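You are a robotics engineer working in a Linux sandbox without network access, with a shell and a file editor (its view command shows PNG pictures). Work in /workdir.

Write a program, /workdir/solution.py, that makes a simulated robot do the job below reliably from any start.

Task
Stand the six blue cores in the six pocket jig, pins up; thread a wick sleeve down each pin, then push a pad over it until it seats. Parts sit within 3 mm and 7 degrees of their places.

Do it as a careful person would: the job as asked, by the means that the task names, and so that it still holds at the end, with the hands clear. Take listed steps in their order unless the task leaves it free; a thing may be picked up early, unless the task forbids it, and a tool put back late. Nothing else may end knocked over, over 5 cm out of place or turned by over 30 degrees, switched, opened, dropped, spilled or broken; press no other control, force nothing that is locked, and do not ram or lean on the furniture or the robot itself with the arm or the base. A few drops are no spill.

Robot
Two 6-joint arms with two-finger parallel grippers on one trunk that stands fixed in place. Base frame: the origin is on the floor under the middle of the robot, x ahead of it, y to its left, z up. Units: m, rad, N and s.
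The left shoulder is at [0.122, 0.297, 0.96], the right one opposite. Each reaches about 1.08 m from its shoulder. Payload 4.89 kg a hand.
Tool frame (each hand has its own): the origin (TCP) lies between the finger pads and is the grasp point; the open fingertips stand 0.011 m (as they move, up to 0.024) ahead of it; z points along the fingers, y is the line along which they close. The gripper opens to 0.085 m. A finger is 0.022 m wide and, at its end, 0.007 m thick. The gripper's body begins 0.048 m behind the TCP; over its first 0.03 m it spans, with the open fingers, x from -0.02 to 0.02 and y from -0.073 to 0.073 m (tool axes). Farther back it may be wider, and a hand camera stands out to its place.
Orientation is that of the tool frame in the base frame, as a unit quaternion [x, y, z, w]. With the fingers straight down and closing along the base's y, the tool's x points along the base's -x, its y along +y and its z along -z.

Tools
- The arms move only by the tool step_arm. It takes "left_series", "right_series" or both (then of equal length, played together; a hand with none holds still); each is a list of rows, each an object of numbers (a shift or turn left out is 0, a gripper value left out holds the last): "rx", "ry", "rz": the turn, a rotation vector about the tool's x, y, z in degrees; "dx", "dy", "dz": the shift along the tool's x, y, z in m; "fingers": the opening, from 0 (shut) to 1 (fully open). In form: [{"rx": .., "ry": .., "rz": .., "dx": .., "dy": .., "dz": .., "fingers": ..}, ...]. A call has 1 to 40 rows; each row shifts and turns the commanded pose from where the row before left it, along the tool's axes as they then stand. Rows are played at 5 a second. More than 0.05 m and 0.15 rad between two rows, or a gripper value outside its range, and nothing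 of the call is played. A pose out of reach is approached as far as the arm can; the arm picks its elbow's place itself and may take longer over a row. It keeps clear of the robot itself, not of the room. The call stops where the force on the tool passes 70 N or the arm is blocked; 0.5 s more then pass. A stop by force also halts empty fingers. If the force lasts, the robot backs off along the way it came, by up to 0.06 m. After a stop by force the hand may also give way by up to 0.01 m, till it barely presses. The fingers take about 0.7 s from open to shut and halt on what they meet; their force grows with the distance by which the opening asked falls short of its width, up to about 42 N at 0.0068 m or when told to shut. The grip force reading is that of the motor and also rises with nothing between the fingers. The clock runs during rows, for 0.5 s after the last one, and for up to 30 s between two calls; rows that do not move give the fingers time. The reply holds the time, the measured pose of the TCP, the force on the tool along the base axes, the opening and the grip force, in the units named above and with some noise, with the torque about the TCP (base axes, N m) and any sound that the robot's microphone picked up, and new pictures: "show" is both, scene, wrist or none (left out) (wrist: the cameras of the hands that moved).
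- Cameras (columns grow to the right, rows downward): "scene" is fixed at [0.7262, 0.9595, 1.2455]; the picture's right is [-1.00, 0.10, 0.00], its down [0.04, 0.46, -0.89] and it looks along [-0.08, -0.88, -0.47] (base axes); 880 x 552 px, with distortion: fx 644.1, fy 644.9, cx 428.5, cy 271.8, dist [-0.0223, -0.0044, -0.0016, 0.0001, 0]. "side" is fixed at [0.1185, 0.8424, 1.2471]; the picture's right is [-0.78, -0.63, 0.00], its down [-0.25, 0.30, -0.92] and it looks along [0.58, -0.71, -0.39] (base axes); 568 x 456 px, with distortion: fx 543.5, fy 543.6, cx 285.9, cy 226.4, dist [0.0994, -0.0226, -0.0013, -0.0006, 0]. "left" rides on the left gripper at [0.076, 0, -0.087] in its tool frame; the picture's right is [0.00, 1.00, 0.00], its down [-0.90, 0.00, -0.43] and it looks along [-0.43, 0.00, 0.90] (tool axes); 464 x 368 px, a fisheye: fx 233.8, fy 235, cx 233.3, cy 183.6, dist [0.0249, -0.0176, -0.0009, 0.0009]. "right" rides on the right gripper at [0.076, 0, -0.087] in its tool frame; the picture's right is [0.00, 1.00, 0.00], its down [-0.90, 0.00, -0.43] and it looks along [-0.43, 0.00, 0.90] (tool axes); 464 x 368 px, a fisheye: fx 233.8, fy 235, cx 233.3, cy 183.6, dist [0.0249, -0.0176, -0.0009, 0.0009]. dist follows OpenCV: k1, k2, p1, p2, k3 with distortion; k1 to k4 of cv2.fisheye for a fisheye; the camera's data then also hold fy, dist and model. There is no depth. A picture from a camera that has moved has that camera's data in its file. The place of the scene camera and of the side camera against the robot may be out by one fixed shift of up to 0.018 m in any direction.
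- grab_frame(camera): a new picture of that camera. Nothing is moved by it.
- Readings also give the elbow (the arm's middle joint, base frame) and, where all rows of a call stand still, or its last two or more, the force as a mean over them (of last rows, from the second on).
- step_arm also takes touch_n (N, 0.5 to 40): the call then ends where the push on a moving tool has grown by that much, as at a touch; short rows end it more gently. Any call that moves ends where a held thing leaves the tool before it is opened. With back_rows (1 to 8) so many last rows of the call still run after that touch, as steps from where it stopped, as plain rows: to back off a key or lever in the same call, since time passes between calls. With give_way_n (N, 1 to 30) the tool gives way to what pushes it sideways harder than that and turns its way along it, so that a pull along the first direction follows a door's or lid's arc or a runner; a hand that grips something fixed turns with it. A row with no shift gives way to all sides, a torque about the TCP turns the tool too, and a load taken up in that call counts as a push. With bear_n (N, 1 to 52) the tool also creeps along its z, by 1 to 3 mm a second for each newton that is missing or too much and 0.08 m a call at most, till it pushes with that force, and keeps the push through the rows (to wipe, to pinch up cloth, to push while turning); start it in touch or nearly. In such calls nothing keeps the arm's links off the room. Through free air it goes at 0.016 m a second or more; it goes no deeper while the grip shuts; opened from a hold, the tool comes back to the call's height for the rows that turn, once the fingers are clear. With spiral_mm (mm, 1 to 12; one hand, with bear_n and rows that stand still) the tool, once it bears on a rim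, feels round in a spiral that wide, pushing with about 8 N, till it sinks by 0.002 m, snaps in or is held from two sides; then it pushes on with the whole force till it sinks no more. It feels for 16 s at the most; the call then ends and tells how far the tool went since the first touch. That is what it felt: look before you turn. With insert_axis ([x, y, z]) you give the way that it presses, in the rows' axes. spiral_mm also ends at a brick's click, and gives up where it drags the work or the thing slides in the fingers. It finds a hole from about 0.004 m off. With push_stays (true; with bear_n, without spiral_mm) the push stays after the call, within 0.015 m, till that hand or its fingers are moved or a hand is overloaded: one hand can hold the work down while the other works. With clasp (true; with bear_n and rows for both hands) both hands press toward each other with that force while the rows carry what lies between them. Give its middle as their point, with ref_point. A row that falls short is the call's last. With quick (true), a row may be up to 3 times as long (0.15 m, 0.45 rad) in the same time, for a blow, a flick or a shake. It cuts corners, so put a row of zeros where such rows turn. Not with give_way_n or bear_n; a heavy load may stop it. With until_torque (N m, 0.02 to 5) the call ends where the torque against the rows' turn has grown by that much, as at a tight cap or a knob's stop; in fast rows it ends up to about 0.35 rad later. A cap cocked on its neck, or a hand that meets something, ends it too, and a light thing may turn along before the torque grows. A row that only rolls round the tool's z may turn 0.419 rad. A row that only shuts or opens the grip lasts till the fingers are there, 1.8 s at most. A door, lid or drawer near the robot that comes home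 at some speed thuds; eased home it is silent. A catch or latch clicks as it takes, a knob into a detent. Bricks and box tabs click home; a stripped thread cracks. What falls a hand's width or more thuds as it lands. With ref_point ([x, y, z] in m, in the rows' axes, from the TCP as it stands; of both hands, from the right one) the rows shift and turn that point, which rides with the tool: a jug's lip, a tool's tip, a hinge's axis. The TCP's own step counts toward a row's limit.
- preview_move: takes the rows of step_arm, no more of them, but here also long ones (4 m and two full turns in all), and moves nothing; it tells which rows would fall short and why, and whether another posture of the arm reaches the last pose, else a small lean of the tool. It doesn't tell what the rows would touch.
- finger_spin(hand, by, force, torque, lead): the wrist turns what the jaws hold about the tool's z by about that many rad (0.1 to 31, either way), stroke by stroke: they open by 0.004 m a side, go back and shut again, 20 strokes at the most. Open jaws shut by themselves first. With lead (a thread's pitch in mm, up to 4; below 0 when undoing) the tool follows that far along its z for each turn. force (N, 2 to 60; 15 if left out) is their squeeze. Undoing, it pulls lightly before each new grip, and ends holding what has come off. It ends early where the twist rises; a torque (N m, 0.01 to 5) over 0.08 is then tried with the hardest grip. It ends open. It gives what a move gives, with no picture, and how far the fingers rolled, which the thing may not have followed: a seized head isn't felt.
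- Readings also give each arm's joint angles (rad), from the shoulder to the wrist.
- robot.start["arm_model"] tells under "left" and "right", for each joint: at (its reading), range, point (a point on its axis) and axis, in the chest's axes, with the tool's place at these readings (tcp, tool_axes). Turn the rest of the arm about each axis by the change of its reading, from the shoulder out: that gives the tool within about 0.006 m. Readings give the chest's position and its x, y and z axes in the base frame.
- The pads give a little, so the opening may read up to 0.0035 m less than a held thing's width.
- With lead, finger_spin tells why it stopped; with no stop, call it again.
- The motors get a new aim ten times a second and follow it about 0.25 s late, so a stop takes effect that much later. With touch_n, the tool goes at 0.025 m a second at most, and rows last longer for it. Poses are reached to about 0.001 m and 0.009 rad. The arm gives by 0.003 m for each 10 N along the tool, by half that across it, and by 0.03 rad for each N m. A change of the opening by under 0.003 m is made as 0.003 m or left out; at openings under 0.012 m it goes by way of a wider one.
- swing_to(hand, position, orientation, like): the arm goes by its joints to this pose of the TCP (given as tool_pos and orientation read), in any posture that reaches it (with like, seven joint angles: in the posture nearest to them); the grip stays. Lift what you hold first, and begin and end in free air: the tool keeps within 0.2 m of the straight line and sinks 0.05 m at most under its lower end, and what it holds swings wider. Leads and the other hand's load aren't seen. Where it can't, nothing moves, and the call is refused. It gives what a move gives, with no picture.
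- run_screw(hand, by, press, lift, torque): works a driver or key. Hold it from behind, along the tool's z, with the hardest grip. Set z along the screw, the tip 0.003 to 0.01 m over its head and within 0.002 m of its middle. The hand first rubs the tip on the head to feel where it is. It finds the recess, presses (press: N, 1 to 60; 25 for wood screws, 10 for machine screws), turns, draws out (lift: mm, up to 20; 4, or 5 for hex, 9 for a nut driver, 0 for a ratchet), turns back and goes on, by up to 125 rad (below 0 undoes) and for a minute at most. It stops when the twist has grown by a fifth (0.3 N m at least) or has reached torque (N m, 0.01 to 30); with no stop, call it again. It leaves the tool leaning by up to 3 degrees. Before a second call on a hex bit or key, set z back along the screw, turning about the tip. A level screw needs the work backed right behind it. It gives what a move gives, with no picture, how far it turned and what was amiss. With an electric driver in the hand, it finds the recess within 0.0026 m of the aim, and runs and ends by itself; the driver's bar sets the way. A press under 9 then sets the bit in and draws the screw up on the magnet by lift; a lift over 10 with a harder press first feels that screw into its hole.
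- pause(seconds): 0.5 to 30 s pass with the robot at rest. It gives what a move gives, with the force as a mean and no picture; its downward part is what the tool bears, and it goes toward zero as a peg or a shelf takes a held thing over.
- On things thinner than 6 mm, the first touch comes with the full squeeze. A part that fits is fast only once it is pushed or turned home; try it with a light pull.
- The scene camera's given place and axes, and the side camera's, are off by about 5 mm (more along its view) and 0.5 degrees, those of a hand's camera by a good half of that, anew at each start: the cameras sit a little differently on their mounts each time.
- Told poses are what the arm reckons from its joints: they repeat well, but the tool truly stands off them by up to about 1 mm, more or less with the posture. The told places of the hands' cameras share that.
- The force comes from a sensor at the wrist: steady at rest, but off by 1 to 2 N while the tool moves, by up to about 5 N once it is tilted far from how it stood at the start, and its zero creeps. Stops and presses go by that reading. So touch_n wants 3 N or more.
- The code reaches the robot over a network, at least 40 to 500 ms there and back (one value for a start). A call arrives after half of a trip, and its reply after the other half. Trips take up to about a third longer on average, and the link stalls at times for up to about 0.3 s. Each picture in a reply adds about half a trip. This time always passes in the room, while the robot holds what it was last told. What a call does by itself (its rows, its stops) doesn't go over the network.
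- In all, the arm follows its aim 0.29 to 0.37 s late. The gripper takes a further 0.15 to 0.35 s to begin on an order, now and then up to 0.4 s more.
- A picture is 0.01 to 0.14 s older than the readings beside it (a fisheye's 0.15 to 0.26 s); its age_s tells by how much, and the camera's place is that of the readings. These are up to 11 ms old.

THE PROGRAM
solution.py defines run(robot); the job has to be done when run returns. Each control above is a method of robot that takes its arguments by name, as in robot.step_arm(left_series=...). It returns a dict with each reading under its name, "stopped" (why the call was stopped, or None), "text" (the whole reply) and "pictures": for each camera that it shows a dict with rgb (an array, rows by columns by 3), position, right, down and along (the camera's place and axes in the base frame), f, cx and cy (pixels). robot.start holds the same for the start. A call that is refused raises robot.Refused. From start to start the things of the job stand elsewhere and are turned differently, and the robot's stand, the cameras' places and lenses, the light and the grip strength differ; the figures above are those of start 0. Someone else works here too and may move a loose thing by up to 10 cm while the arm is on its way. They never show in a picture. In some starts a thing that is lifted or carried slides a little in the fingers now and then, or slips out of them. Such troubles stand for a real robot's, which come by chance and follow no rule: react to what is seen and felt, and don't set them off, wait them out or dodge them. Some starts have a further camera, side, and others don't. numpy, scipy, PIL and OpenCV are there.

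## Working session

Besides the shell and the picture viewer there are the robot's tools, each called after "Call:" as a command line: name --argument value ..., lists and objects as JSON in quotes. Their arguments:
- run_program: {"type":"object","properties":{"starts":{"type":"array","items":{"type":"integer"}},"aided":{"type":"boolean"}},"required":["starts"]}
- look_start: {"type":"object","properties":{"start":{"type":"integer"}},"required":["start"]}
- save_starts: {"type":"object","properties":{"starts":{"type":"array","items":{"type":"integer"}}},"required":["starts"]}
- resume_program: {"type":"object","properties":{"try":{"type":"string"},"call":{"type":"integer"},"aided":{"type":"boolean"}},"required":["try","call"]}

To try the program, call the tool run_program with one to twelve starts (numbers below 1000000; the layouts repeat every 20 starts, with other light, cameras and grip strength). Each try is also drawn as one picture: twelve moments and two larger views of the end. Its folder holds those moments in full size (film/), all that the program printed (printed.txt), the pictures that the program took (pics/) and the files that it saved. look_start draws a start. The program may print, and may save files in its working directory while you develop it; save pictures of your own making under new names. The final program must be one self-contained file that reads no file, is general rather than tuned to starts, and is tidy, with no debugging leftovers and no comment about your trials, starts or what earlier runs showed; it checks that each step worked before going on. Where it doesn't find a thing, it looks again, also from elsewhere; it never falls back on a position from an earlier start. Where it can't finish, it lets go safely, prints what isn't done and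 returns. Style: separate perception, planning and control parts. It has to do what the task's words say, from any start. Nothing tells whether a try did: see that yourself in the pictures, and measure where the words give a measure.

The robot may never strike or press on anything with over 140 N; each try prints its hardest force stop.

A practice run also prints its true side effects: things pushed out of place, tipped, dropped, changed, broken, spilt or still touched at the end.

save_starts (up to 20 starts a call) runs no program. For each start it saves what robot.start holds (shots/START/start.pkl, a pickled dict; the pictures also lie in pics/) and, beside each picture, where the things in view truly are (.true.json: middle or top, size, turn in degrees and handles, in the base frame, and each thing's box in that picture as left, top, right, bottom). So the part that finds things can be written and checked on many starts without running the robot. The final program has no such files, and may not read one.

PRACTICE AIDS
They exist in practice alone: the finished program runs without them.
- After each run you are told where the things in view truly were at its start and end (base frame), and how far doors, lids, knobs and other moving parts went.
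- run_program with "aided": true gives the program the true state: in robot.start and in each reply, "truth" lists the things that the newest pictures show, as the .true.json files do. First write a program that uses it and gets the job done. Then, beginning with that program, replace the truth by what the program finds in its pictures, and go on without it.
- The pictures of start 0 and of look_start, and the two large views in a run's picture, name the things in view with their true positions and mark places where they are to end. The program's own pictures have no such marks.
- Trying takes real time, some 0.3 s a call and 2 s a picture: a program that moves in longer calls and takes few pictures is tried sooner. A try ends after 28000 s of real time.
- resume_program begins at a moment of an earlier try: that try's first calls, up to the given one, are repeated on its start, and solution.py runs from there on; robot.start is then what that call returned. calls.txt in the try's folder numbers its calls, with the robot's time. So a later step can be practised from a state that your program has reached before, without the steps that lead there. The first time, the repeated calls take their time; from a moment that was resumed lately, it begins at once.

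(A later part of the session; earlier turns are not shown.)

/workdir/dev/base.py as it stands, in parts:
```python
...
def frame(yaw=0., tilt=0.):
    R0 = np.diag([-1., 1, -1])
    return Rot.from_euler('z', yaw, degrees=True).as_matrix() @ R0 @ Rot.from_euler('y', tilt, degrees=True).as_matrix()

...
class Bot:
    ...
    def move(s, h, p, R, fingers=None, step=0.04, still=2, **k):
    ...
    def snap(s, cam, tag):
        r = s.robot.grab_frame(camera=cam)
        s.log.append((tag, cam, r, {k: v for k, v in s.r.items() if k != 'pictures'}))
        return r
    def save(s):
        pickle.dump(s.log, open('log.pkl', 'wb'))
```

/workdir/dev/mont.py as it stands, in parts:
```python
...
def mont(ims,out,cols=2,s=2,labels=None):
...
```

```bash
cd /workdir; head -60 runs/004_start0/printed.txt | cut -c1-130
```

```text
left t 3.3 err [ 0.   0.4 -0.1] [ 0.11  0.   -0.23] None [-0.3, 0.3, -0.2] 0.0851
a 3.3 [ 0.   0.4 -0.1] [ 0.11  0.   -0.23] [0.12, 0.642, 0.0, 1.29, 1.932, 1.573, 0.119]
back-y 0.15 5.0 [-0.2  0.5 -0.2] [ 0.11  0.   -0.23] [0.12, 0.642, 0.0, 1.29, 1.932, 1.573, 0.117]
back-y 0.30 6.8 [ 0.2  0.6 -0.2] [ 0.11  0.   -0.23] [0.12, 0.642, 0.0, 1.29, 1.932, 1.573, 0.117]
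back-y 0.45 8.5 [ 0.1  0.6 -0.1] [ 0.11  0.   -0.23] [0.12, 0.642, 0.0, 1.29, 1.932, 1.573, 0.117]
back-y 0.60 10.2 [ 0.2  1.3 -0.1] [ 0.11  0.   -0.23] [0.12, 0.642, 0.0, 1.29, 1.932, 1.573, 0.117]
back-y 0.75 11.9 [ 0.2  1.3 -0.1] [ 0.11  0.   -0.23] [0.12, 0.642, 0.0, 1.29, 1.932, 1.573, 0.117]
back-y 0.90 13.7 [0.1 1.4 0. ] [ 0.11  0.   -0.23] [0.12, 0.642, 0.0, 1.29, 1.932, 1.573, 0.117]
back-y 1.05 15.4 [0.1 1.9 0.2] [ 0.11  0.   -0.23] [0.119, 0.641, 0.0, 1.29, 1.932, 1.573, 0.115]
back-y 1.20 17.1 [0.  1.9 0.3] [ 0.11  0.   -0.23] [0.119, 0.641, 0.0, 1.29, 1.932, 1.573, 0.115]
back-y 1.35 18.9 [-0.1  1.9  0.4] [ 0.11  0.   -0.23] [0.119, 0.641, 0.0, 1.292, 1.932, 1.573, 0.115]
back-y 1.50 20.6 [-0.1  2.   0.4] [ 0.11  0.   -0.23] [0.119, 0.641, 0.0, 1.292, 1.932, 1.573, 0.115]
back-y 1.65 22.3 [0.  2.5 0.3] [ 0.11  0.   -0.23] [0.119, 0.641, 0.0, 1.292, 1.932, 1.573, 0.115]
back-y 1.80 24.0 [-0.1  2.7  0.4] [ 0.11  0.   -0.23] [0.117, 0.641, 0.0, 1.292, 1.932, 1.573, 0.115]
back-y 1.95 25.8 [-0.1  2.8  0.5] [ 0.11  0.   -0.23] [0.117, 0.641, 0.0, 1.292, 1.932, 1.573, 0.113]
back-y 2.10 27.5 [-0.1  2.9  0.4] [ 0.11  0.   -0.23] [0.117, 0.641, 0.0, 1.292, 1.932, 1.573, 0.113]
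up-y 1.95 29.2 [-0.2  2.8  0.2] [ 0.11  0.   -0.23] [0.117, 0.641, 0.0, 1.293, 1.934, 1.573, 0.113]
up-y 1.80 30.9 [-0.4  2.9  0.2] [ 0.11  0.   -0.23] [0.117, 0.639, 0.0, 1.293, 1.934, 1.573, 0.113]
up-y 1.65 32.6 [ 0.5  2.8 -0.1] [ 0.11  0.   -0.23] [0.117, 0.642, 0.0, 1.29, 1.932, 1.573, 0.113]
up-y 1.50 34.4 [0.3 2.8 0.3] [ 0.11  0.   -0.23] [0.117, 0.641, 0.0, 1.29, 1.932, 1.573, 0.113]
up-y 1.35 36.1 [0.2 2.8 0.1] [ 0.11  0.   -0.23] [0.117, 0.641, 0.0, 1.292, 1.932, 1.573, 0.113]
up-y 1.20 37.8 [0.1 2.2 0.2] [ 0.11  0.   -0.23] [0.119, 0.641, 0.0, 1.292, 1.932, 1.573, 0.115]
up-y 1.05 39.5 [-0.1  2.2 -0.1] [ 0.11  0.   -0.23] [0.119, 0.641, 0.0, 1.292, 1.934, 1.573, 0.115]
up-y 0.90 41.2 [-0.2  2.2  0.1] [ 0.11  0.   -0.23] [0.119, 0.641, 0.0, 1.292, 1.932, 1.573, 0.115]
up-y 0.75 43.0 [-0.3  2.3 -0.2] [ 0.11  0.   -0.23] [0.119, 0.641, 0.0, 1.293, 1.934, 1.573, 0.115]
up-y 0.60 44.7 [0.3 2.2 0. ] [ 0.11  0.   -0.23] [0.119, 0.641, 0.0, 1.29, 1.932, 1.573, 0.115]
up-y 0.45 46.4 [0.2 2.2 0.3] [ 0.11  0.   -0.23] [0.119, 0.641, 0.0, 1.292, 1.932, 1.573, 0.115]
up-y 0.30 48.1 [0.  2.2 0.2] [ 0.11  0.   -0.23] [0.119, 0.641, 0.0, 1.292, 1.932, 1.573, 0.115]
up-y 0.15 49.9 [-0.2  2.  -0.2] [ 0.11  0.   -0.23] [0.119, 0.641, 0.0, 1.292, 1.934, 1.573, 0.115]
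up-y 0.00 51.6 [-0.3  2.   0.2] [ 0.11  0.   -0.23] [0.119, 0.641, 0.0, 1.292, 1.932, 1.573, 0.115]
back-x -0.15 53.3 [-0.2  2.1  0.2] [ 0.11 -0.11 -0.23] [0.119, 0.641, 0.0, 1.293, 1.934, 1.573, 0.115]
back-x -0.30 55.0 [0.1 2.  0.1] [ 0.11  0.   -0.23] [0.119, 0.641, 0.0, 1.292, 1.932, 1.573, 0.115]
back-x -0.45 56.8 [-0.1  2.1  0. ] [ 0.11  0.   -0.23] [0.119, 0.641, 0.0, 1.292, 1.934, 1.573, 0.115]
back-x -0.60 58.5 [-0.7  2.2  0.2] [ 0.11 -0.11 -0.23] [0.119, 0.639, 0.0, 1.295, 1.934, 1.573, 0.115]
back-x -0.75 60.2 [-1.   2.2  0.2] [ 0.11  0.   -0.23] [0.119, 0.639, 0.0, 1.295, 1.934, 1.573, 0.115]
back-x -0.90 61.9 [-1.4  2.1 -0.1] [ 0.11  0.   -0.23] [0.119, 0.637, 0.0, 1.297, 1.936, 1.573, 0.115]
back-x -1.05 63.6 [-1.1  1.  -0.2] [ 0.11  0.   -0.23] [0.12, 0.639, 0.0, 1.295, 1.934, 1.573, 0.117]
back-x -1.20 65.3 [-1.5  1.  -0.2] [ 0.11  0.   -0.23] [0.12, 0.639, 0.0, 1.297, 1.936, 1.573, 0.117]
back-x -1.35 67.1 [-1.9  1.3  0.2] [ 0.11  0.   -0.23] [0.12, 0.637, 0.0, 1.297, 1.936, 1.573, 0.117]
back-x -1.50 68.8 [-1.9  1.6  0.1] [ 0.11  0.   -0.23] [0.12, 0.637, 0.0, 1.299, 1.936, 1.573, 0.117]
back-x -1.65 70.5 [-1.9  1.7  0.2] [ 0.11  0.   -0.23] [0.12, 0.637, 0.0, 1.299, 1.936, 1.573, 0.117]
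back-x -1.80 72.2 [-2.2  1.7  0.3] [ 0.11  0.   -0.23] [0.12, 0.635, 0.0, 1.299, 1.936, 1.573, 0.117]
back-x -1.95 74.0 [-2.8  1.8 -0.1] [ 0.11  0.   -0.23] [0.12, 0.635, 0.0, 1.3, 1.937, 1.573, 0.117]
back-x -2.10 75.7 [-2.7  1.8 -0.1] [ 0.11  0.   -0.23] [0.119, 0.635, 0.0, 1.3, 1.937, 1.573, 0.117]
y 0.15 76.6 [-2.7  1.8 -0.2] [ 0.11  0.   -0.23] [0.119, 0.635, 0.0, 1.3, 1.937, 1.573, 0.117]
y 0.30 77.5 [-2.7  1.8 -0.1] [ 0.11  0.   -0.23] [0.119, 0.635, 0.0, 1.3, 1.937, 1.573, 0.117]
y 0.45 78.5 [-2.7  1.8 -0.1] [ 0.11  0.   -0.23] [0.119, 0.635, 0.0, 1.3, 1.937, 1.573, 0.117]
y 0.60 79.4 [-2.7  1.8 -0.1] [ 0.11  0.   -0.23] [0.119, 0.635, 0.0, 1.3, 1.937, 1.573, 0.117]
y 0.75 80.3 [-2.7  1.8 -0.1] [ 0.11  0.   -0.23] [0.119, 0.635, 0.0, 1.3, 1.937, 1.573, 0.117]
y 0.90 81.2 [-2.7  1.8 -0.1] [ 0.11  0.   -0.23] [0.119, 0.635, 0.0, 1.3, 1.937, 1.573, 0.117]
y 1.05 82.1 [-2.6  2.7  0. ] [ 0.11  0.   -0.23] [0.119, 0.635, 0.0, 1.302, 1.937, 1.573, 0.115]
y 1.20 83.1 [-2.7  2.5  0. ] [ 0.11  0.   -0.23] [0.119, 0.635, 0.0, 1.302, 1.937, 1.573, 0.115]
y 1.35 84.0 [-2.7  2.5  0. ] [ 0.11  0.   -0.23] [0.119, 0.635, 0.0, 1.302, 1.937, 1.573, 0.115]
y 1.50 84.9 [-2.7  2.5  0. ] [ 0.11  0.   -0.23] [0.119, 0.635, 0.0, 1.302, 1.937, 1.573, 0.115]
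y 1.65 85.8 [-2.7  2.5  0. ] [ 0.11  0.   -0.23] [0.119, 0.635, 0.0, 1.302, 1.937, 1.573, 0.115]
y 1.80 86.8 [-2.7  2.5  0. ] [ 0.11  0.   -0.23] [0.119, 0.635, 0.0, 1.302, 1.937, 1.573, 0.115]
y 1.95 87.7 [-2.7  2.5  0. ] [ 0.11  0.   -0.23] [0.119, 0.635, 0.0, 1.302, 1.937, 1.573, 0.115]
y 2.10 88.6 [-2.7  2.5  0. ] [ 0.11  0.   -0.23] [0.119, 0.635, 0.0, 1.302, 1.937, 1.573, 0.115]
y 2.25 89.5 [-2.3  3.7 -0.1] [ 0.11  0.   -0.23] [0.117, 0.635, 0.0, 1.302, 1.937, 1.573, 0.113]
y 2.40 90.4 [-2.3  3.6 -0.1] [ 0.11  0.   -0.23] [0.117, 0.635, 0.0, 1.302, 1.937, 1.573, 0.113]
```

```bash
cd /workdir; cat > dev/cam.py <<'E'
import numpy as np, cv2, json
class Cam:
    def __init__(s,p):
        s.rgb=p.get('rgb'); s.c=np.array(p['position'],float)
        M=np.array([p['right'],p['down'],p['along']],float).T
        u,_,v=np.linalg.svd(M); s.R=u@v
        s.f=np.array([p['f'],p.get('fy',p['f'])]); s.pp=np.array([p['cx'],p['cy']]); s.k=np.array(p.get('dist',[0]*5),float); s.fish=p.get('model')=='fisheye'
    def proj(s,P):
        q=(np.asarray(P,float)-s.c)@s.R
        if s.fish:
            r=np.hypot(q[...,0],q[...,1])+1e-12; t=np.arctan2(r,q[...,2]); t2=t*t
            d=t*(1+t2*(s.k[0]+t2*(s.k[1]+t2*(s.k[2]+t2*s.k[3]))))
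            return q[...,:2]*(d/r)[...,None]*s.f+s.pp
        x=q[...,0]/q[...,2];y=q[...,1]/q[...,2];r2=x*x+y*y;k=s.k
        g=1+r2*(k[0]+r2*(k[1]+r2*k[4]))
        return np.stack([x*g+2*k[2]*x*y+k[3]*(r2+2*x*x),y*g+k[2]*(r2+2*y*y)+2*k[3]*x*y],-1)*s.f+s.pp
    def ray(s,uv):
        m=(np.asarray(uv,float)-s.pp)/s.f
        if s.fish:
            d=np.hypot(m[...,0],m[...,1])+1e-12;t=d.copy()
            for _ in range(8):
                t2=t*t;t=d/(1+t2*(s.k[0]+t2*(s.k[1]+t2*(s.k[2]+t2*s.k[3]))))
            v=np.concatenate([m*(np.sin(t)/d)[...,None],np.cos(t)[...,None]],-1)
        else:
            u=cv2.undistortPoints(m.reshape(-1,1,2),np.eye(3),s.k).reshape(m.shape)
            v=np.concatenate([u,np.ones(u.shape[:-1]+(1,))],-1);v/=np.linalg.norm(v,axis=-1,keepdims=True)
        return v@s.R.T
    def onz(s,uv,z):
        v=s.ray(uv);return s.c+v*((z-s.c[2])/v[...,2])[...,None]
    def plane(s,o,a,b,ha,hb,res,grid=0.005):
        A=np.arange(-ha,ha+1e-9,res);B=np.arange(-hb,hb+1e-9,res)
        P=np.asarray(o)+A[None,:,None]*np.asarray(a)+B[:,None,None]*np.asarray(b)
        uv=s.proj(P).astype(np.float32)
        im=cv2.remap(s.rgb[...,::-1].copy(),uv[...,0],uv[...,1],cv2.INTER_CUBIC)
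        if grid:
            for g in np.arange(-40,41)*grid:
                i=int(round((g+ha)/res));j=int(round((g+hb)/res));col=(0,0,255) if abs(g)<1e-9 else (0,255,255)
                if 0<=i<len(A): im[::6,i]=col
                if 0<=j<len(B): im[j,::6]=col
        return im
def load(f):
    p=json.load(open(f[:-4]+'.json'));p['rgb']=cv2.imread(f)[...,::-1];return Cam(p)
E
python3 - <<'E'
import sys;sys.path.insert(0,'dev')
from cam import *;from mont import mont
P='runs/002_start0/pics/'
X=np.array([1,0,0.]);Y=np.array([0,1,0.]);Z=np.array([0,0,1.])
a=np.radians(16);u=np.array([np.cos(a),np.sin(a),0]);v=np.array([-np.sin(a),np.cos(a),0])
ims=[load(P+'007_left.png').plane([0.741,0.413,0.773],u,v,0.045,0.025,0.0001),
 load(P+'007_left.png').plane([0.741,0.413,0.779],u,v,0.045,0.025,0.0001),
 load(P+'011_left.png').plane([0.84,0.19,0.785],Y,X,0.045,0.025,0.0001),
 load(P+'013_left.png').plane([0.84,0.19,0.785],Y,X,0.045,0.025,0.0001),
 load(P+'013_left.png').plane([0.718,0.186,0.787],Y,X,0.045,0.025,0.0001),
 load(P+'015_left.png').plane([0.718,0.186,0.787],Y,X,0.045,0.025,0.0001)]
mont(ims,'pics/a.png',2,1)
E
```

```text
(no output)
```

View /workdir/pics/a.png

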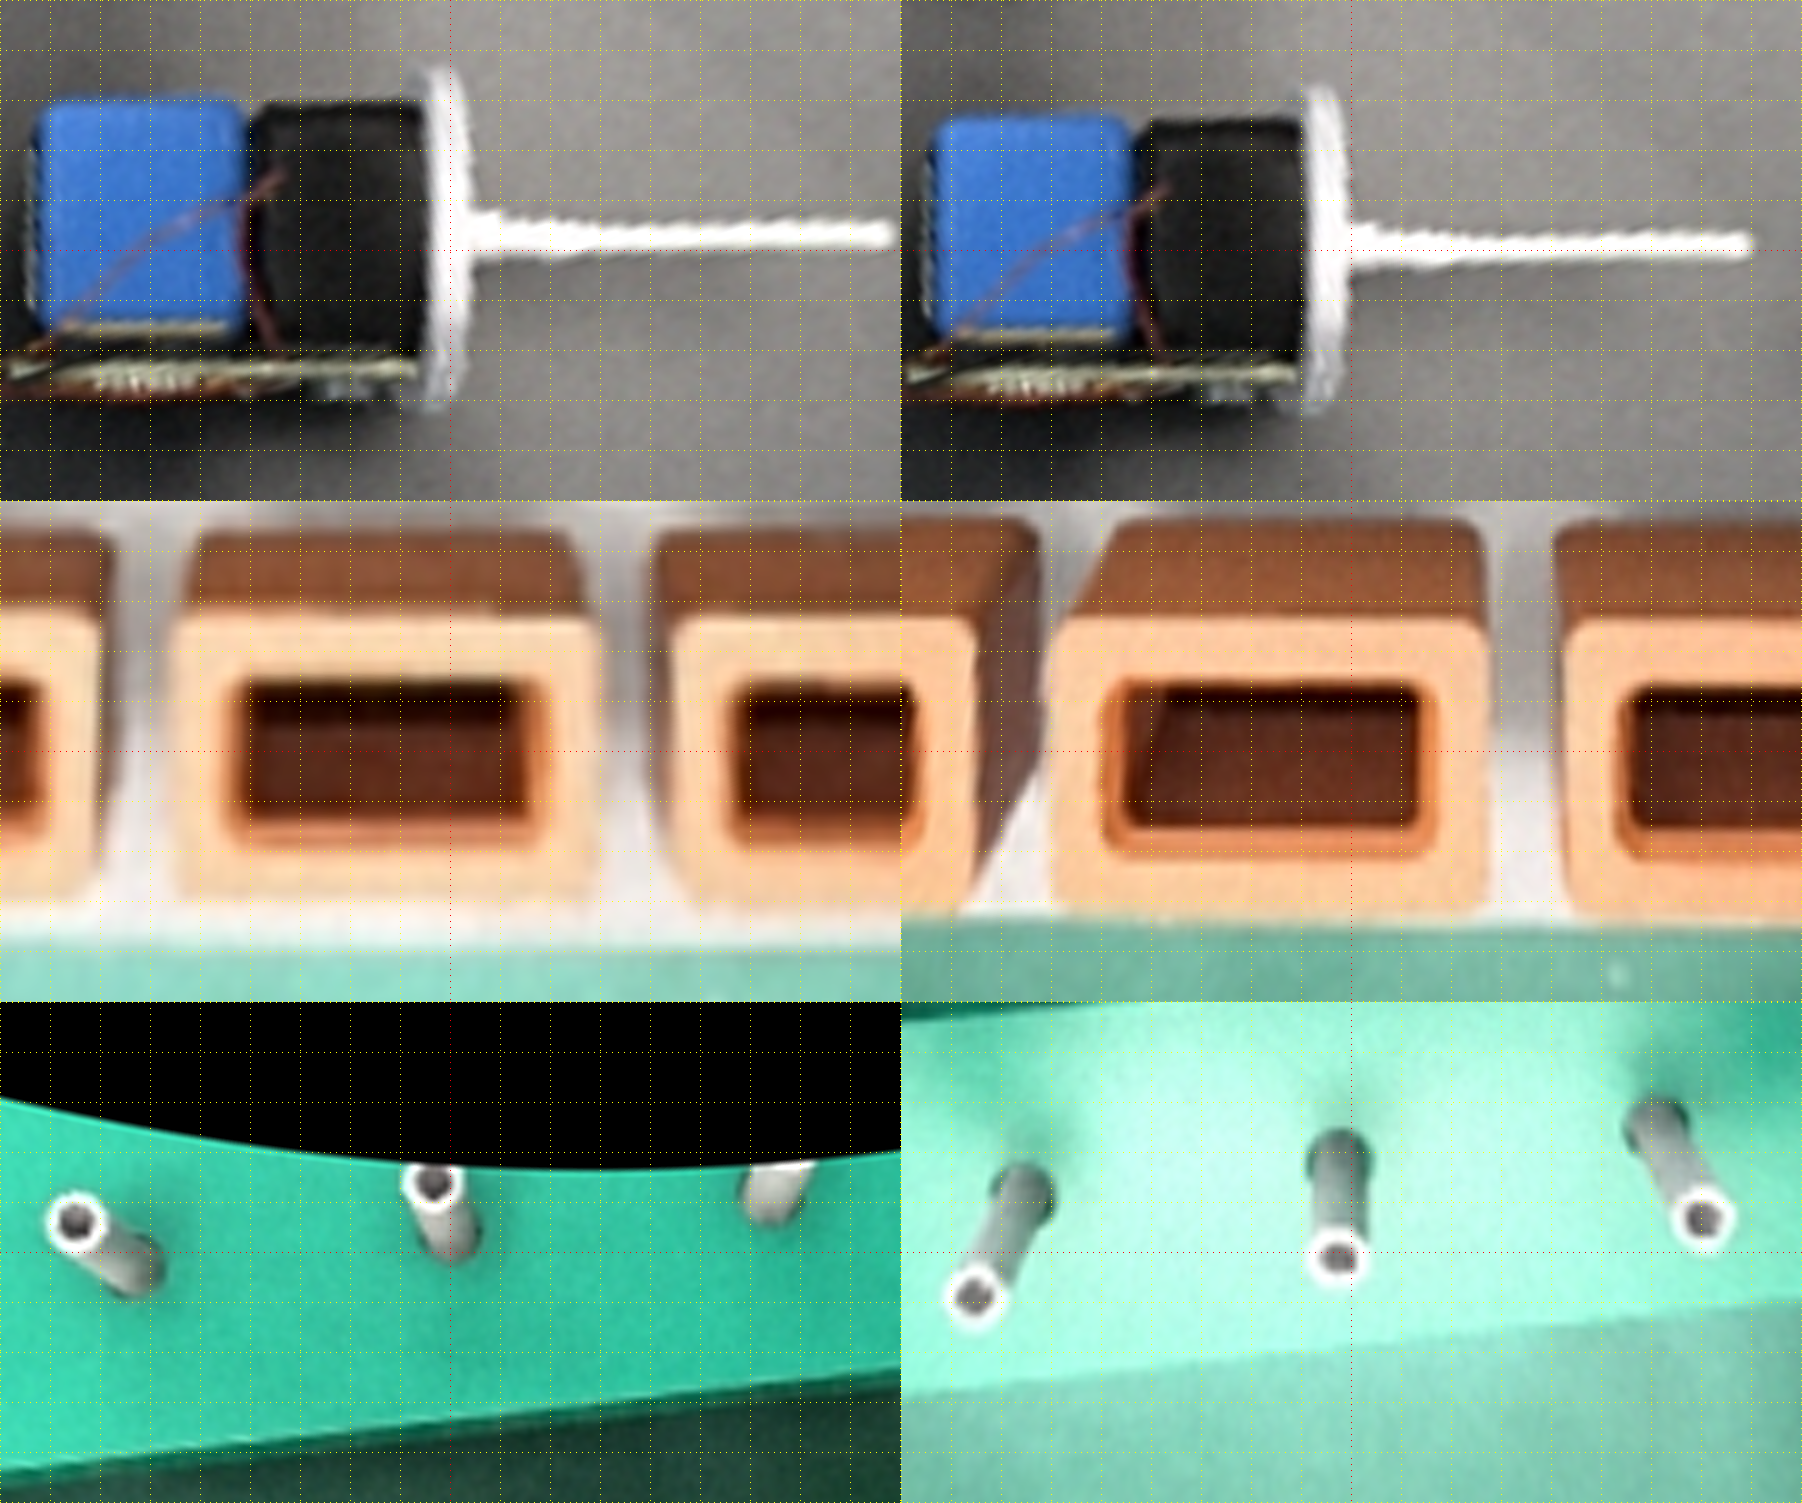

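```bash
cd /workdir; cat > solution.py <<'E'
import sys, os, time
sys.path.insert(0, '/workdir/dev')
from base import *
def run(robot):
    b = Bot(robot)
    b.move('left', [0.62, 0.30, 1.0], frame(0, 0), fingers=0.)
    b.move('right', [0.60, 0.10, 1.10], frame(90, -65)); b.snap('right', 'side0')
    b.move('left', [0.62, 0.30, 1.0], frame(0, 0), fingers=0.35); b.snap('right', 'side1')
    b.move('left', [0.62, 0.30, 1.0], frame(90, 0), fingers=0.35); b.snap('right', 'front35')
    b.move('left', [0.62, 0.30, 1.0], frame(90, 0), fingers=0.07,still=4); b.snap('right', 'front7')
    b.move('left', [0.62, 0.30, 1.0], frame(90, 0), fingers=1,still=4); b.snap('right', 'front100')
    b.move('right', [0.55, -0.2, 1.08], frame(0, 0))
    T=[t['centre'] for t in robot.start['truth'] if 'sleeve' in t['name']]
    c=np.mean(T,0)*0.5+0.5*np.array([0.84,0.17,0.78])
    for h in ('left','right'):
        for yaw,tilt,d,off in [(0,0,.2,(0,0)),(0,0,.15,(0.03,0.04)),(0,20,.17,(0,-0.04)),(0,-30,.17,(0,0)),(0,-60,.2,(-0.02,0)),(45,0,.17,(0,0)),(90,0,.18,(0,0)),(90,-30,.18,(0,0)),(0,0,.25,(0,0)),(-45,0,.17,(0,0)),(-90,0,.18,(0,0)),(-90,-30,.18,(0,0)),(0,0,.18,(-0.05,0))]:
            R=frame(yaw,tilt)
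            cam=np.array([0.076,0,-0.087]);al=np.array([-0.3,0,0.954])
            p=c+np.array([off[0],off[1]-(0.08 if h=='right' else 0),0])-R@(cam+al*d)
            p[2]=max(p[2],0.84)
            b.move(h,p,R); b.snap(h,'cal')
        b.move(h,[0.55,0.5 if h=='left' else -0.2,1.08],frame(0,0))
    b.save()
E
```

```text
(no output)
```

Call:
run_program --starts '[0]' --aided true

```text
start 0: the program ran to its end; ended at 95 s after 66 calls; force stops 0; side effects: none; picture: runs/005_start0/film.png
truly, at the start (base frame, m): blue core middle [0.725, 0.467, 0.773], turned 110.0 degrees; long wick sleeve middle [0.71, 0.253, 0.776], turned -83.0 degrees; blue core middle [0.741, 0.413, 0.773], turned 106.0 degrees; long wick sleeve middle [0.714, 0.219, 0.776], turned -83.0 degrees; blue core middle [0.756, 0.359, 0.773], turned 100.0 degrees; long wick sleeve middle [0.718, 0.186, 0.776], turned -83.0 degrees; blue core middle [0.816, 0.493, 0.773], turned -75.0 degrees; long wick sleeve middle [0.721, 0.152, 0.776], turned -83.0 degrees; blue core middle [0.832, 0.439, 0.773], turned -80.0 degrees; long wick sleeve middle [0.725, 0.118, 0.776], turned -83.0 degrees; blue core middle [0.847, 0.385, 0.773], turned -72.0 degrees; long wick sleeve middle [0.729, 0.084, 0.776], turned -83.0 degrees; bored pad middle [0.751, 0.014, 0.769], turned -89.0 degrees; bored pad middle [0.681, -0.107, 0.769], turned -91.0 degrees; bored pad middle [0.76, -0.051, 0.769], turned 137.0 degrees; bored pad middle [0.801, -0.196, 0.769], turned 148.0 degrees
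truly, at the end (base frame, m): blue core middle [0.725, 0.467, 0.773], turned 110.0 degrees; long wick sleeve middle [0.71, 0.253, 0.776], turned -83.0 degrees; blue core middle [0.741, 0.413, 0.773], turned 106.0 degrees; long wick sleeve middle [0.714, 0.219, 0.776], turned -83.0 degrees; blue core middle [0.756, 0.359, 0.773], turned 100.0 degrees; long wick sleeve middle [0.718, 0.186, 0.776], turned -83.0 degrees; blue core middle [0.816, 0.493, 0.773], turned -75.0 degrees; long wick sleeve middle [0.721, 0.152, 0.776], turned -83.0 degrees; blue core middle [0.832, 0.439, 0.773], turned -80.0 degrees; long wick sleeve middle [0.725, 0.118, 0.776], turned -83.0 degrees; blue core middle [0.847, 0.385, 0.773], turned -72.0 degrees; long wick sleeve middle [0.729, 0.084, 0.776], turned -83.0 degrees; bored pad middle [0.751, 0.014, 0.769], turned -89.0 degrees; bored pad middle [0.681, -0.107, 0.769], turned -91.0 degrees; bored pad middle [0.76, -0.051, 0.769], turned 137.0 degrees; bored pad middle [0.801, -0.196, 0.769], turned 148.0 degrees
None [-0.4, -0.4, 0.1] 0.0851
right t 19.8 err [ 0.5 -0.3 -0.8] [ 0.34 -0.34  0.11] None [-0.6, 0.8, 0.6] 0.0851
left t 23.5 err [ 0.05 -0.13  0.  ] [ 0.   -0.23 -0.23] None [-0.2, 0.2, 0.0] 0.0851
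left t 25.1 err [-0.25  0.37 -0.4 ] [0.11 0.34 0.34] None [-0.4, 0.0, 0.1] 0.0851
left t 27.0 err [-0.16 -0.93  0.4 ] [-0.04 -0.19 -0.23] None [0.5, -0.6, 0.0] 0.0851
left t 29.6 err [ 0.09  0.17 -0.41] [-0.08  0.09 -0.14] None [-0.5, 0.8, 0.7] 0.0851
left t 31.8 err [ 0.04 -0.13  0.04] [-0.11 -0.1   0.2 ] None [-0.9, 2.0, 1.8] 0.0851
left t 35.0 err [ 0.37 -0.21  0.62] [-0.02 -0.26 -0.23] None [-0.6, 0.3, -0.1] 0.0851
left t 37.7 err [-0.25 -0.03 -0.12] [ 0.08 -0.08  0.16] None [-0.3, 0.0, 0.0] 0.0851
left t 39.9 err [ 0.05 -0.03 -0.07] [-0.18  0.14  0.12] None [-1.1, 0.0, 0.2] 0.0851
left t 43.7 err [-0.35  0.17 -0.4 ] [0.34 0.23 0.  ] None [0.0, 0.0, -0.5] 0.0851
left t 46.3 err [ 0.47 -0.06  0.82] [0.04 0.11 0.08] None [-0.4, -0.1, 0.1] 0.0851
left t 49.0 err [-0.35 -0.53 -0.12] [-0.08 -0.24 -0.  ] None [-0.1, 0.1, -0.6] 0.0851
left t 51.2 err [ 0.85  0.36 -0.17] [0.1  0.1  0.06] None [0.7, 0.2, -0.3] 0.0851
left t 55.0 err [-0.15  0.17  0.28] [-0.11 -0.23 -0.34] None [0.2, 0.0, -0.4] 0.0851
left t 58.6 err [-0.9 -0.9 -0.1] [0.   0.11 0.11] None [-0.2, -0.4, -0.3] 0.0851
right t 62.0 err [-1.15 -0.13 -2.7 ] [-0.23  0.34  0.11] None [-0.9, 0.1, 0.0] 0.0851
right t 63.2 err [-31.45 -27.73  25.8 ] [0.   0.   0.11] None [-0.6, 0.7, 0.5] 0.0851
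right t 64.2 err [-19.56  49.27  24.7 ] [  0.02 -19.43   0.11] None [-1.0, 0.8, -0.5] 0.0851
right t 66.5 err [-0.11  0.87  0.49] [ 0.06 -0.02 -0.22] None [-0.7, 0.2, -0.6] 0.0851
right t 68.8 err [-0.16 -0.23 -0.06] [0.04 0.16 0.16] None [-1.2, 0.6, -0.1] 0.0851
right t 72.0 err [ 0.07 -0.01 -0.18] [-0.04  0.11 -0.23] None [-1.0, -0.1, 0.0] 0.0851
right t 74.6 err [-0.15 -0.43  0.58] [-0.16  0.    0.16] None [-0.9, 0.2, -0.5] 0.0851
right t 76.8 err [-0.25 -0.53  0.03] [ 0.25 -0.3   0.17] None [-0.7, -0.8, 1.1] 0.0851
right t 80.7 err [0.85 0.67 0.1 ] [ 0.11  0.23 -0.23] None [-1.7, 0.3, -0.5] 0.0851
right t 83.3 err [-0.43  0.04 -0.28] [-0.11  0.04 -0.18] None [-0.3, 0.5, -0.3] 0.0851
right t 85.9 err [-0.05  0.07  0.08] [0.   0.   0.08] None [-0.7, 0.0, 0.1] 0.0851
right t 87.9 err [ -0.95 -26.14   0.03] [16.51 -0.16  0.04] None [-0.9, 0.0, 0.8] 0.0851
right t 91.8 err [-0.05 -0.03 -0.02] [-0.23  0.11  0.23] None [-0.4, -0.1, 0.6] 0.0851
right t 95.2 err [-1.4 -0.1 -1.6] [ 0.11 -0.23 -0.23] None [-1.2, 0.6, 0.3] 0.0851
```

```bash
cd /workdir; python3 - <<'E'
import sys;sys.path.insert(0,'dev')
from cam import *;from mont import mont;import pickle
L=pickle.load(open('runs/005_start0/log.pkl','rb'))
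X=np.array([1,0,0.]);Y=np.array([0,1,0.]);Z=np.array([0,0,1.])
ims=[Cam(L[i][2]['pictures']['right']).plane([0.62,0.3,1.07],X,-Z,0.11,0.11,0.0004,0.01) for i in range(5)]
mont(ims,'pics/a.png',3,1,[l[0] for l in L[:5]])
for l in L[17:23]: print(l[3]['stopped'],l[3]['text'][-400:] if 'short' in l[3]['text'] else '')
E
```

```text
None 
None 
None 1.379, 0.0, 0.019, 1.398, 1.571, 0.459]
right_elbow: [0.431, -0.2282, 1.0408]
right hand out of reach, approached as far as the arm can: row 1 (row 1: joint 3 at its end (1 is at the shoulder); short by 0.013 m and 0.0 rad)
right joints allow a turn about the tool's z of: [2.443, -3.491]
chest position: [-0.0001, -0.0001, 0.96]
chest axes: [[1.0, 0.0, 0.0001], [0.0, 1.0, 0.0], [-0.0001, 0.0, 1.0]]
None [0.457, 1.377, 0.0, 0.024, 1.393, 1.566, 0.456]
right_elbow: [0.4311, -0.2299, 1.0421]
right hand out of reach, approached as far as the arm can: row 1 (row 1: joint 3 at its end (1 is at the shoulder); short by 0.018 m and 0.105 rad)
right joints allow a turn about the tool's z of: [2.443, -3.491]
chest position: [0.0, -0.0001, 0.96]
chest axes: [[1.0, 0.0, 0.0], [0.0, 1.0, 0.0], [0.0, 0.0, 1.0]]
None 
None 
```

View /workdir/pics/a.png

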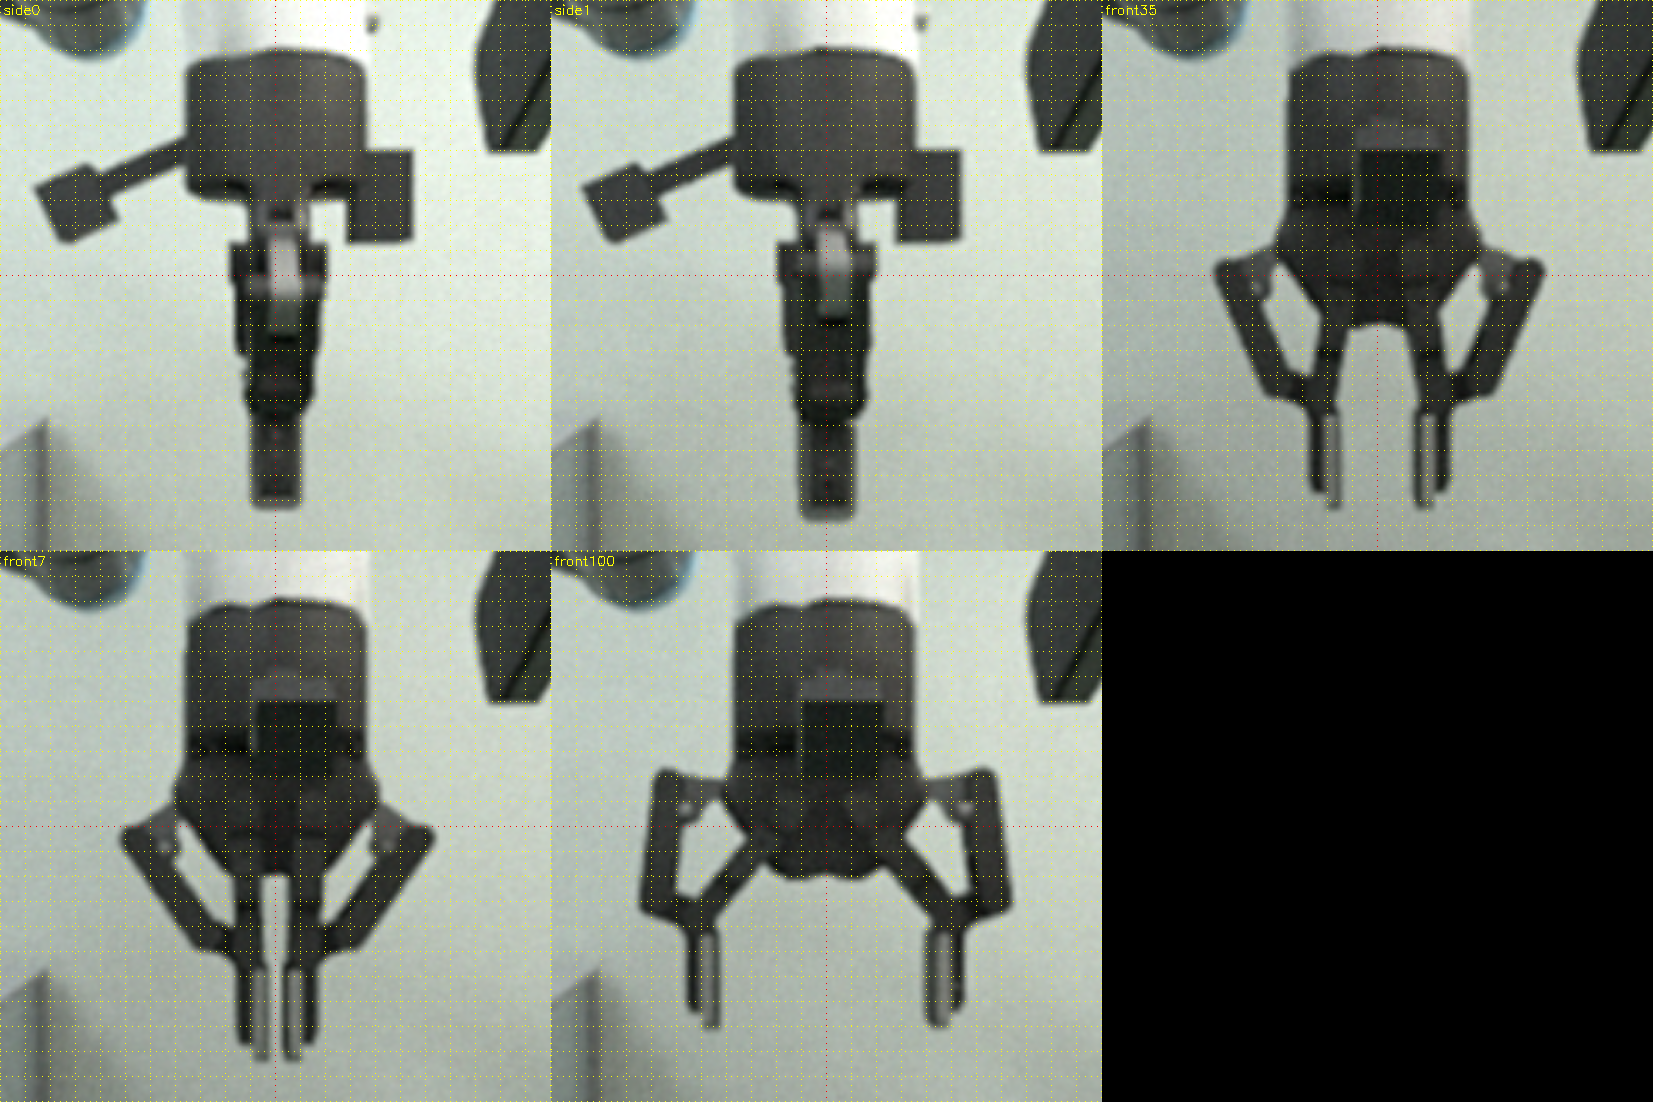

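```bash
cd /workdir; cat > dev/ba0.py <<'E'
import sys;sys.path.insert(0,'dev')
from cam import *;from mont import mont;import pickle
from scipy.optimize import least_squares
from scipy.spatial.transform import Rotation as Rot
L=[l for l in pickle.load(open(sys.argv[1],'rb')) if l[0]=='cal']
X=np.array([1,0,0.]);Y=np.array([0,1,0.]);Z=np.array([0,0,1.])
S=np.array([[0.71,0.253],[0.714,0.219],[0.718,0.186],[0.721,0.152],[0.725,0.118],[0.729,0.084]]);S=np.c_[S,np.full(6,0.787)]
res=0.0002
g=np.arange(-22,23)*res;r=np.hypot(*np.meshgrid(g,g))
T=np.where(r<0.0017,0.2,np.where(r<0.0029,1,0.4)).astype(np.float32);T=cv2.GaussianBlur(T,(0,0),2.5)
for h in('left','right'):
    obs=[];cams=[];ims=[]
    for l in L:
        if l[1]!=h: continue
        c=Cam(l[2]['pictures'][h]);cams.append(c)
        for j,s in enumerate(S):
            im=c.plane(s,Y,X,0.012,0.012,res,0)
            m=cv2.matchTemplate(im[...,2].astype(np.float32),T,cv2.TM_CCOEFF_NORMED)
            i,k=np.unravel_index(m.argmax(),m.shape)
            if m.max()<0.55 or min(i,k)<1 or max(i,k)>=m.shape[0]-1: continue
            di=0.5*(m[i-1,k]-m[i+1,k])/(m[i-1,k]-2*m[i,k]+m[i+1,k]);dk=0.5*(m[i,k-1]-m[i,k+1])/(m[i,k-1]-2*m[i,k]+m[i,k+1])
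            p=s+X*((i+di+22)*res-0.012)+Y*((k+dk+22)*res-0.012)
            obs.append((len(cams)-1,j,c.proj(p),m.max()))
    print(h,len(obs))
    for mode in (0,1,2):
        def f(x):
            out=[]
            for i,j,uv,_ in obs:
                c=cams[i];d=Cam.__new__(Cam);d.__dict__=dict(c.__dict__)
                d.c=c.c+c.R@x[:3]*1e-3;d.R=c.R@Rot.from_rotvec(np.radians(x[3:6])).as_matrix()
                if mode>0: d.f=c.f*(1+x[6]*.01)
                if mode>1: d.pp=c.pp+x[7:9];d.k=c.k+np.array([x[9]*.01,0,0,0]);d.f=d.f*np.array([1,1+x[10]*.01])
                out.append(d.proj(S[j]+x[11+3*j:14+3*j]*1e-3)-uv)
            return np.r_[np.concatenate(out),x*0.01]
        o=least_squares(f,np.zeros(29),loss='soft_l1',f_scale=0.3)
        e=np.linalg.norm(o.fun[:-29].reshape(-1,2),axis=1)
        print(mode,np.round(o.x[:11],2),'med',np.median(e).round(2),np.round(o.x[11:].reshape(6,3).mean(0),2))
        if mode in(0,2): print('   ',[np.median([e[n] for n,ob in enumerate(obs) if ob[0]==i] or [0]).round(2).item() for i in range(len(cams))])
    print(np.round(S*1000+o.x[11:].reshape(6,3),2))
E
python3 dev/ba0.py runs/005_start0/log.pkl
```

```text
left 64
0 [ 0.66  1.55  8.09  0.12 -0.18 -0.09  0.   -0.    0.    0.    0.  ] med 0.23 [ 0.57 -0.32  0.92]
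    [0.27, 0.27, 0.49, 0.25, 0.0, 0.23, 0.15, 0.37, 0.08, 0.21, 0.18, 0.48, 0.16]
1 [ 0.66  1.55  8.03  0.12 -0.18 -0.09  0.04  0.    0.    0.   -0.  ] med 0.23 [ 0.57 -0.32  0.91]
2 [ 0.73  1.01  8.55  0.79 -0.2  -0.04 -0.06  0.05 -3.33 -0.15 -0.13] med 0.21 [ 0.61 -0.27  0.84]
    [0.24, 0.12, 0.52, 0.17, 0.0, 0.3, 0.14, 0.32, 0.09, 0.14, 0.16, 0.4, 0.16]
[[710.77 253.01 788.08]
 [714.47 219.1  787.86]
 [718.19 185.27 787.75]
 [721.95 151.46 787.75]
 [725.74 117.67 787.81]
 [729.53  83.89 787.79]]
right 53
0 [-1.42 -0.7  -6.33 -0.1   0.11  0.02  0.   -0.   -0.    0.    0.  ] med 0.18 [ 0.83 -0.68 -0.05]
    [0.46, 0.22, 0.35, 0.17, 0.0, 0.08, 0.18, 0.0, 0.16, 0.26, 0.23, 0.18, 0.12]
1 [-1.42 -0.7  -6.33 -0.1   0.11  0.02 -0.    0.   -0.    0.   -0.  ] med 0.18 [ 0.83 -0.68 -0.05]
2 [-1.5  -1.2  -5.53  0.57 -0.53 -0.17 -0.32 -2.74 -3.36 -0.25 -0.11] med 0.2 [ 0.74 -0.59 -0.07]
    [0.43, 0.26, 0.31, 0.19, 0.0, 0.13, 0.14, 0.0, 0.14, 0.36, 0.21, 0.14, 0.15]
[[710.56 252.86 787.05]
 [714.37 218.79 787.02]
 [718.27 184.7  786.93]
 [722.13 151.05 786.85]
 [726.1  117.37 786.8 ]
 [730.02  83.71 786.91]]
```

```bash
cd /workdir; python3 - <<'E'
import sys;sys.path.insert(0,'dev')
from cam import *;from mont import mont;import pickle
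from scipy.spatial.transform import Rotation as Rot
L=[l for l in pickle.load(open('runs/005_start0/log.pkl','rb')) if l[0]=='cal']
X=np.array([1,0,0.]);Y=np.array([0,1,0.]);Z=np.array([0,0,1.])
x=np.array([ 0.66,1.55,8.09,0.12,-0.18,-0.09])
cs=[]
for l in L[:13]:
    c=Cam(l[2]['pictures']['left']);c.c=c.c+c.R@x[:3]*1e-3;c.R=c.R@Rot.from_rotvec(np.radians(x[3:6])).as_matrix();cs.append(c)
ims=[cs[i].plane([0.835,0.19,0.787],Y,X,0.036,0.025,0.00016) for i in (0,1,2,3,4,5,6,7,9,10,11,12)]
mont(ims,'pics/a.png',4,1,[np.round(cs[i].c-[0.835,0.19,0.787],3) for i in (0,1,2,3,4,5,6,7,9,10,11,12)])
E
```

```text
(no output)
```

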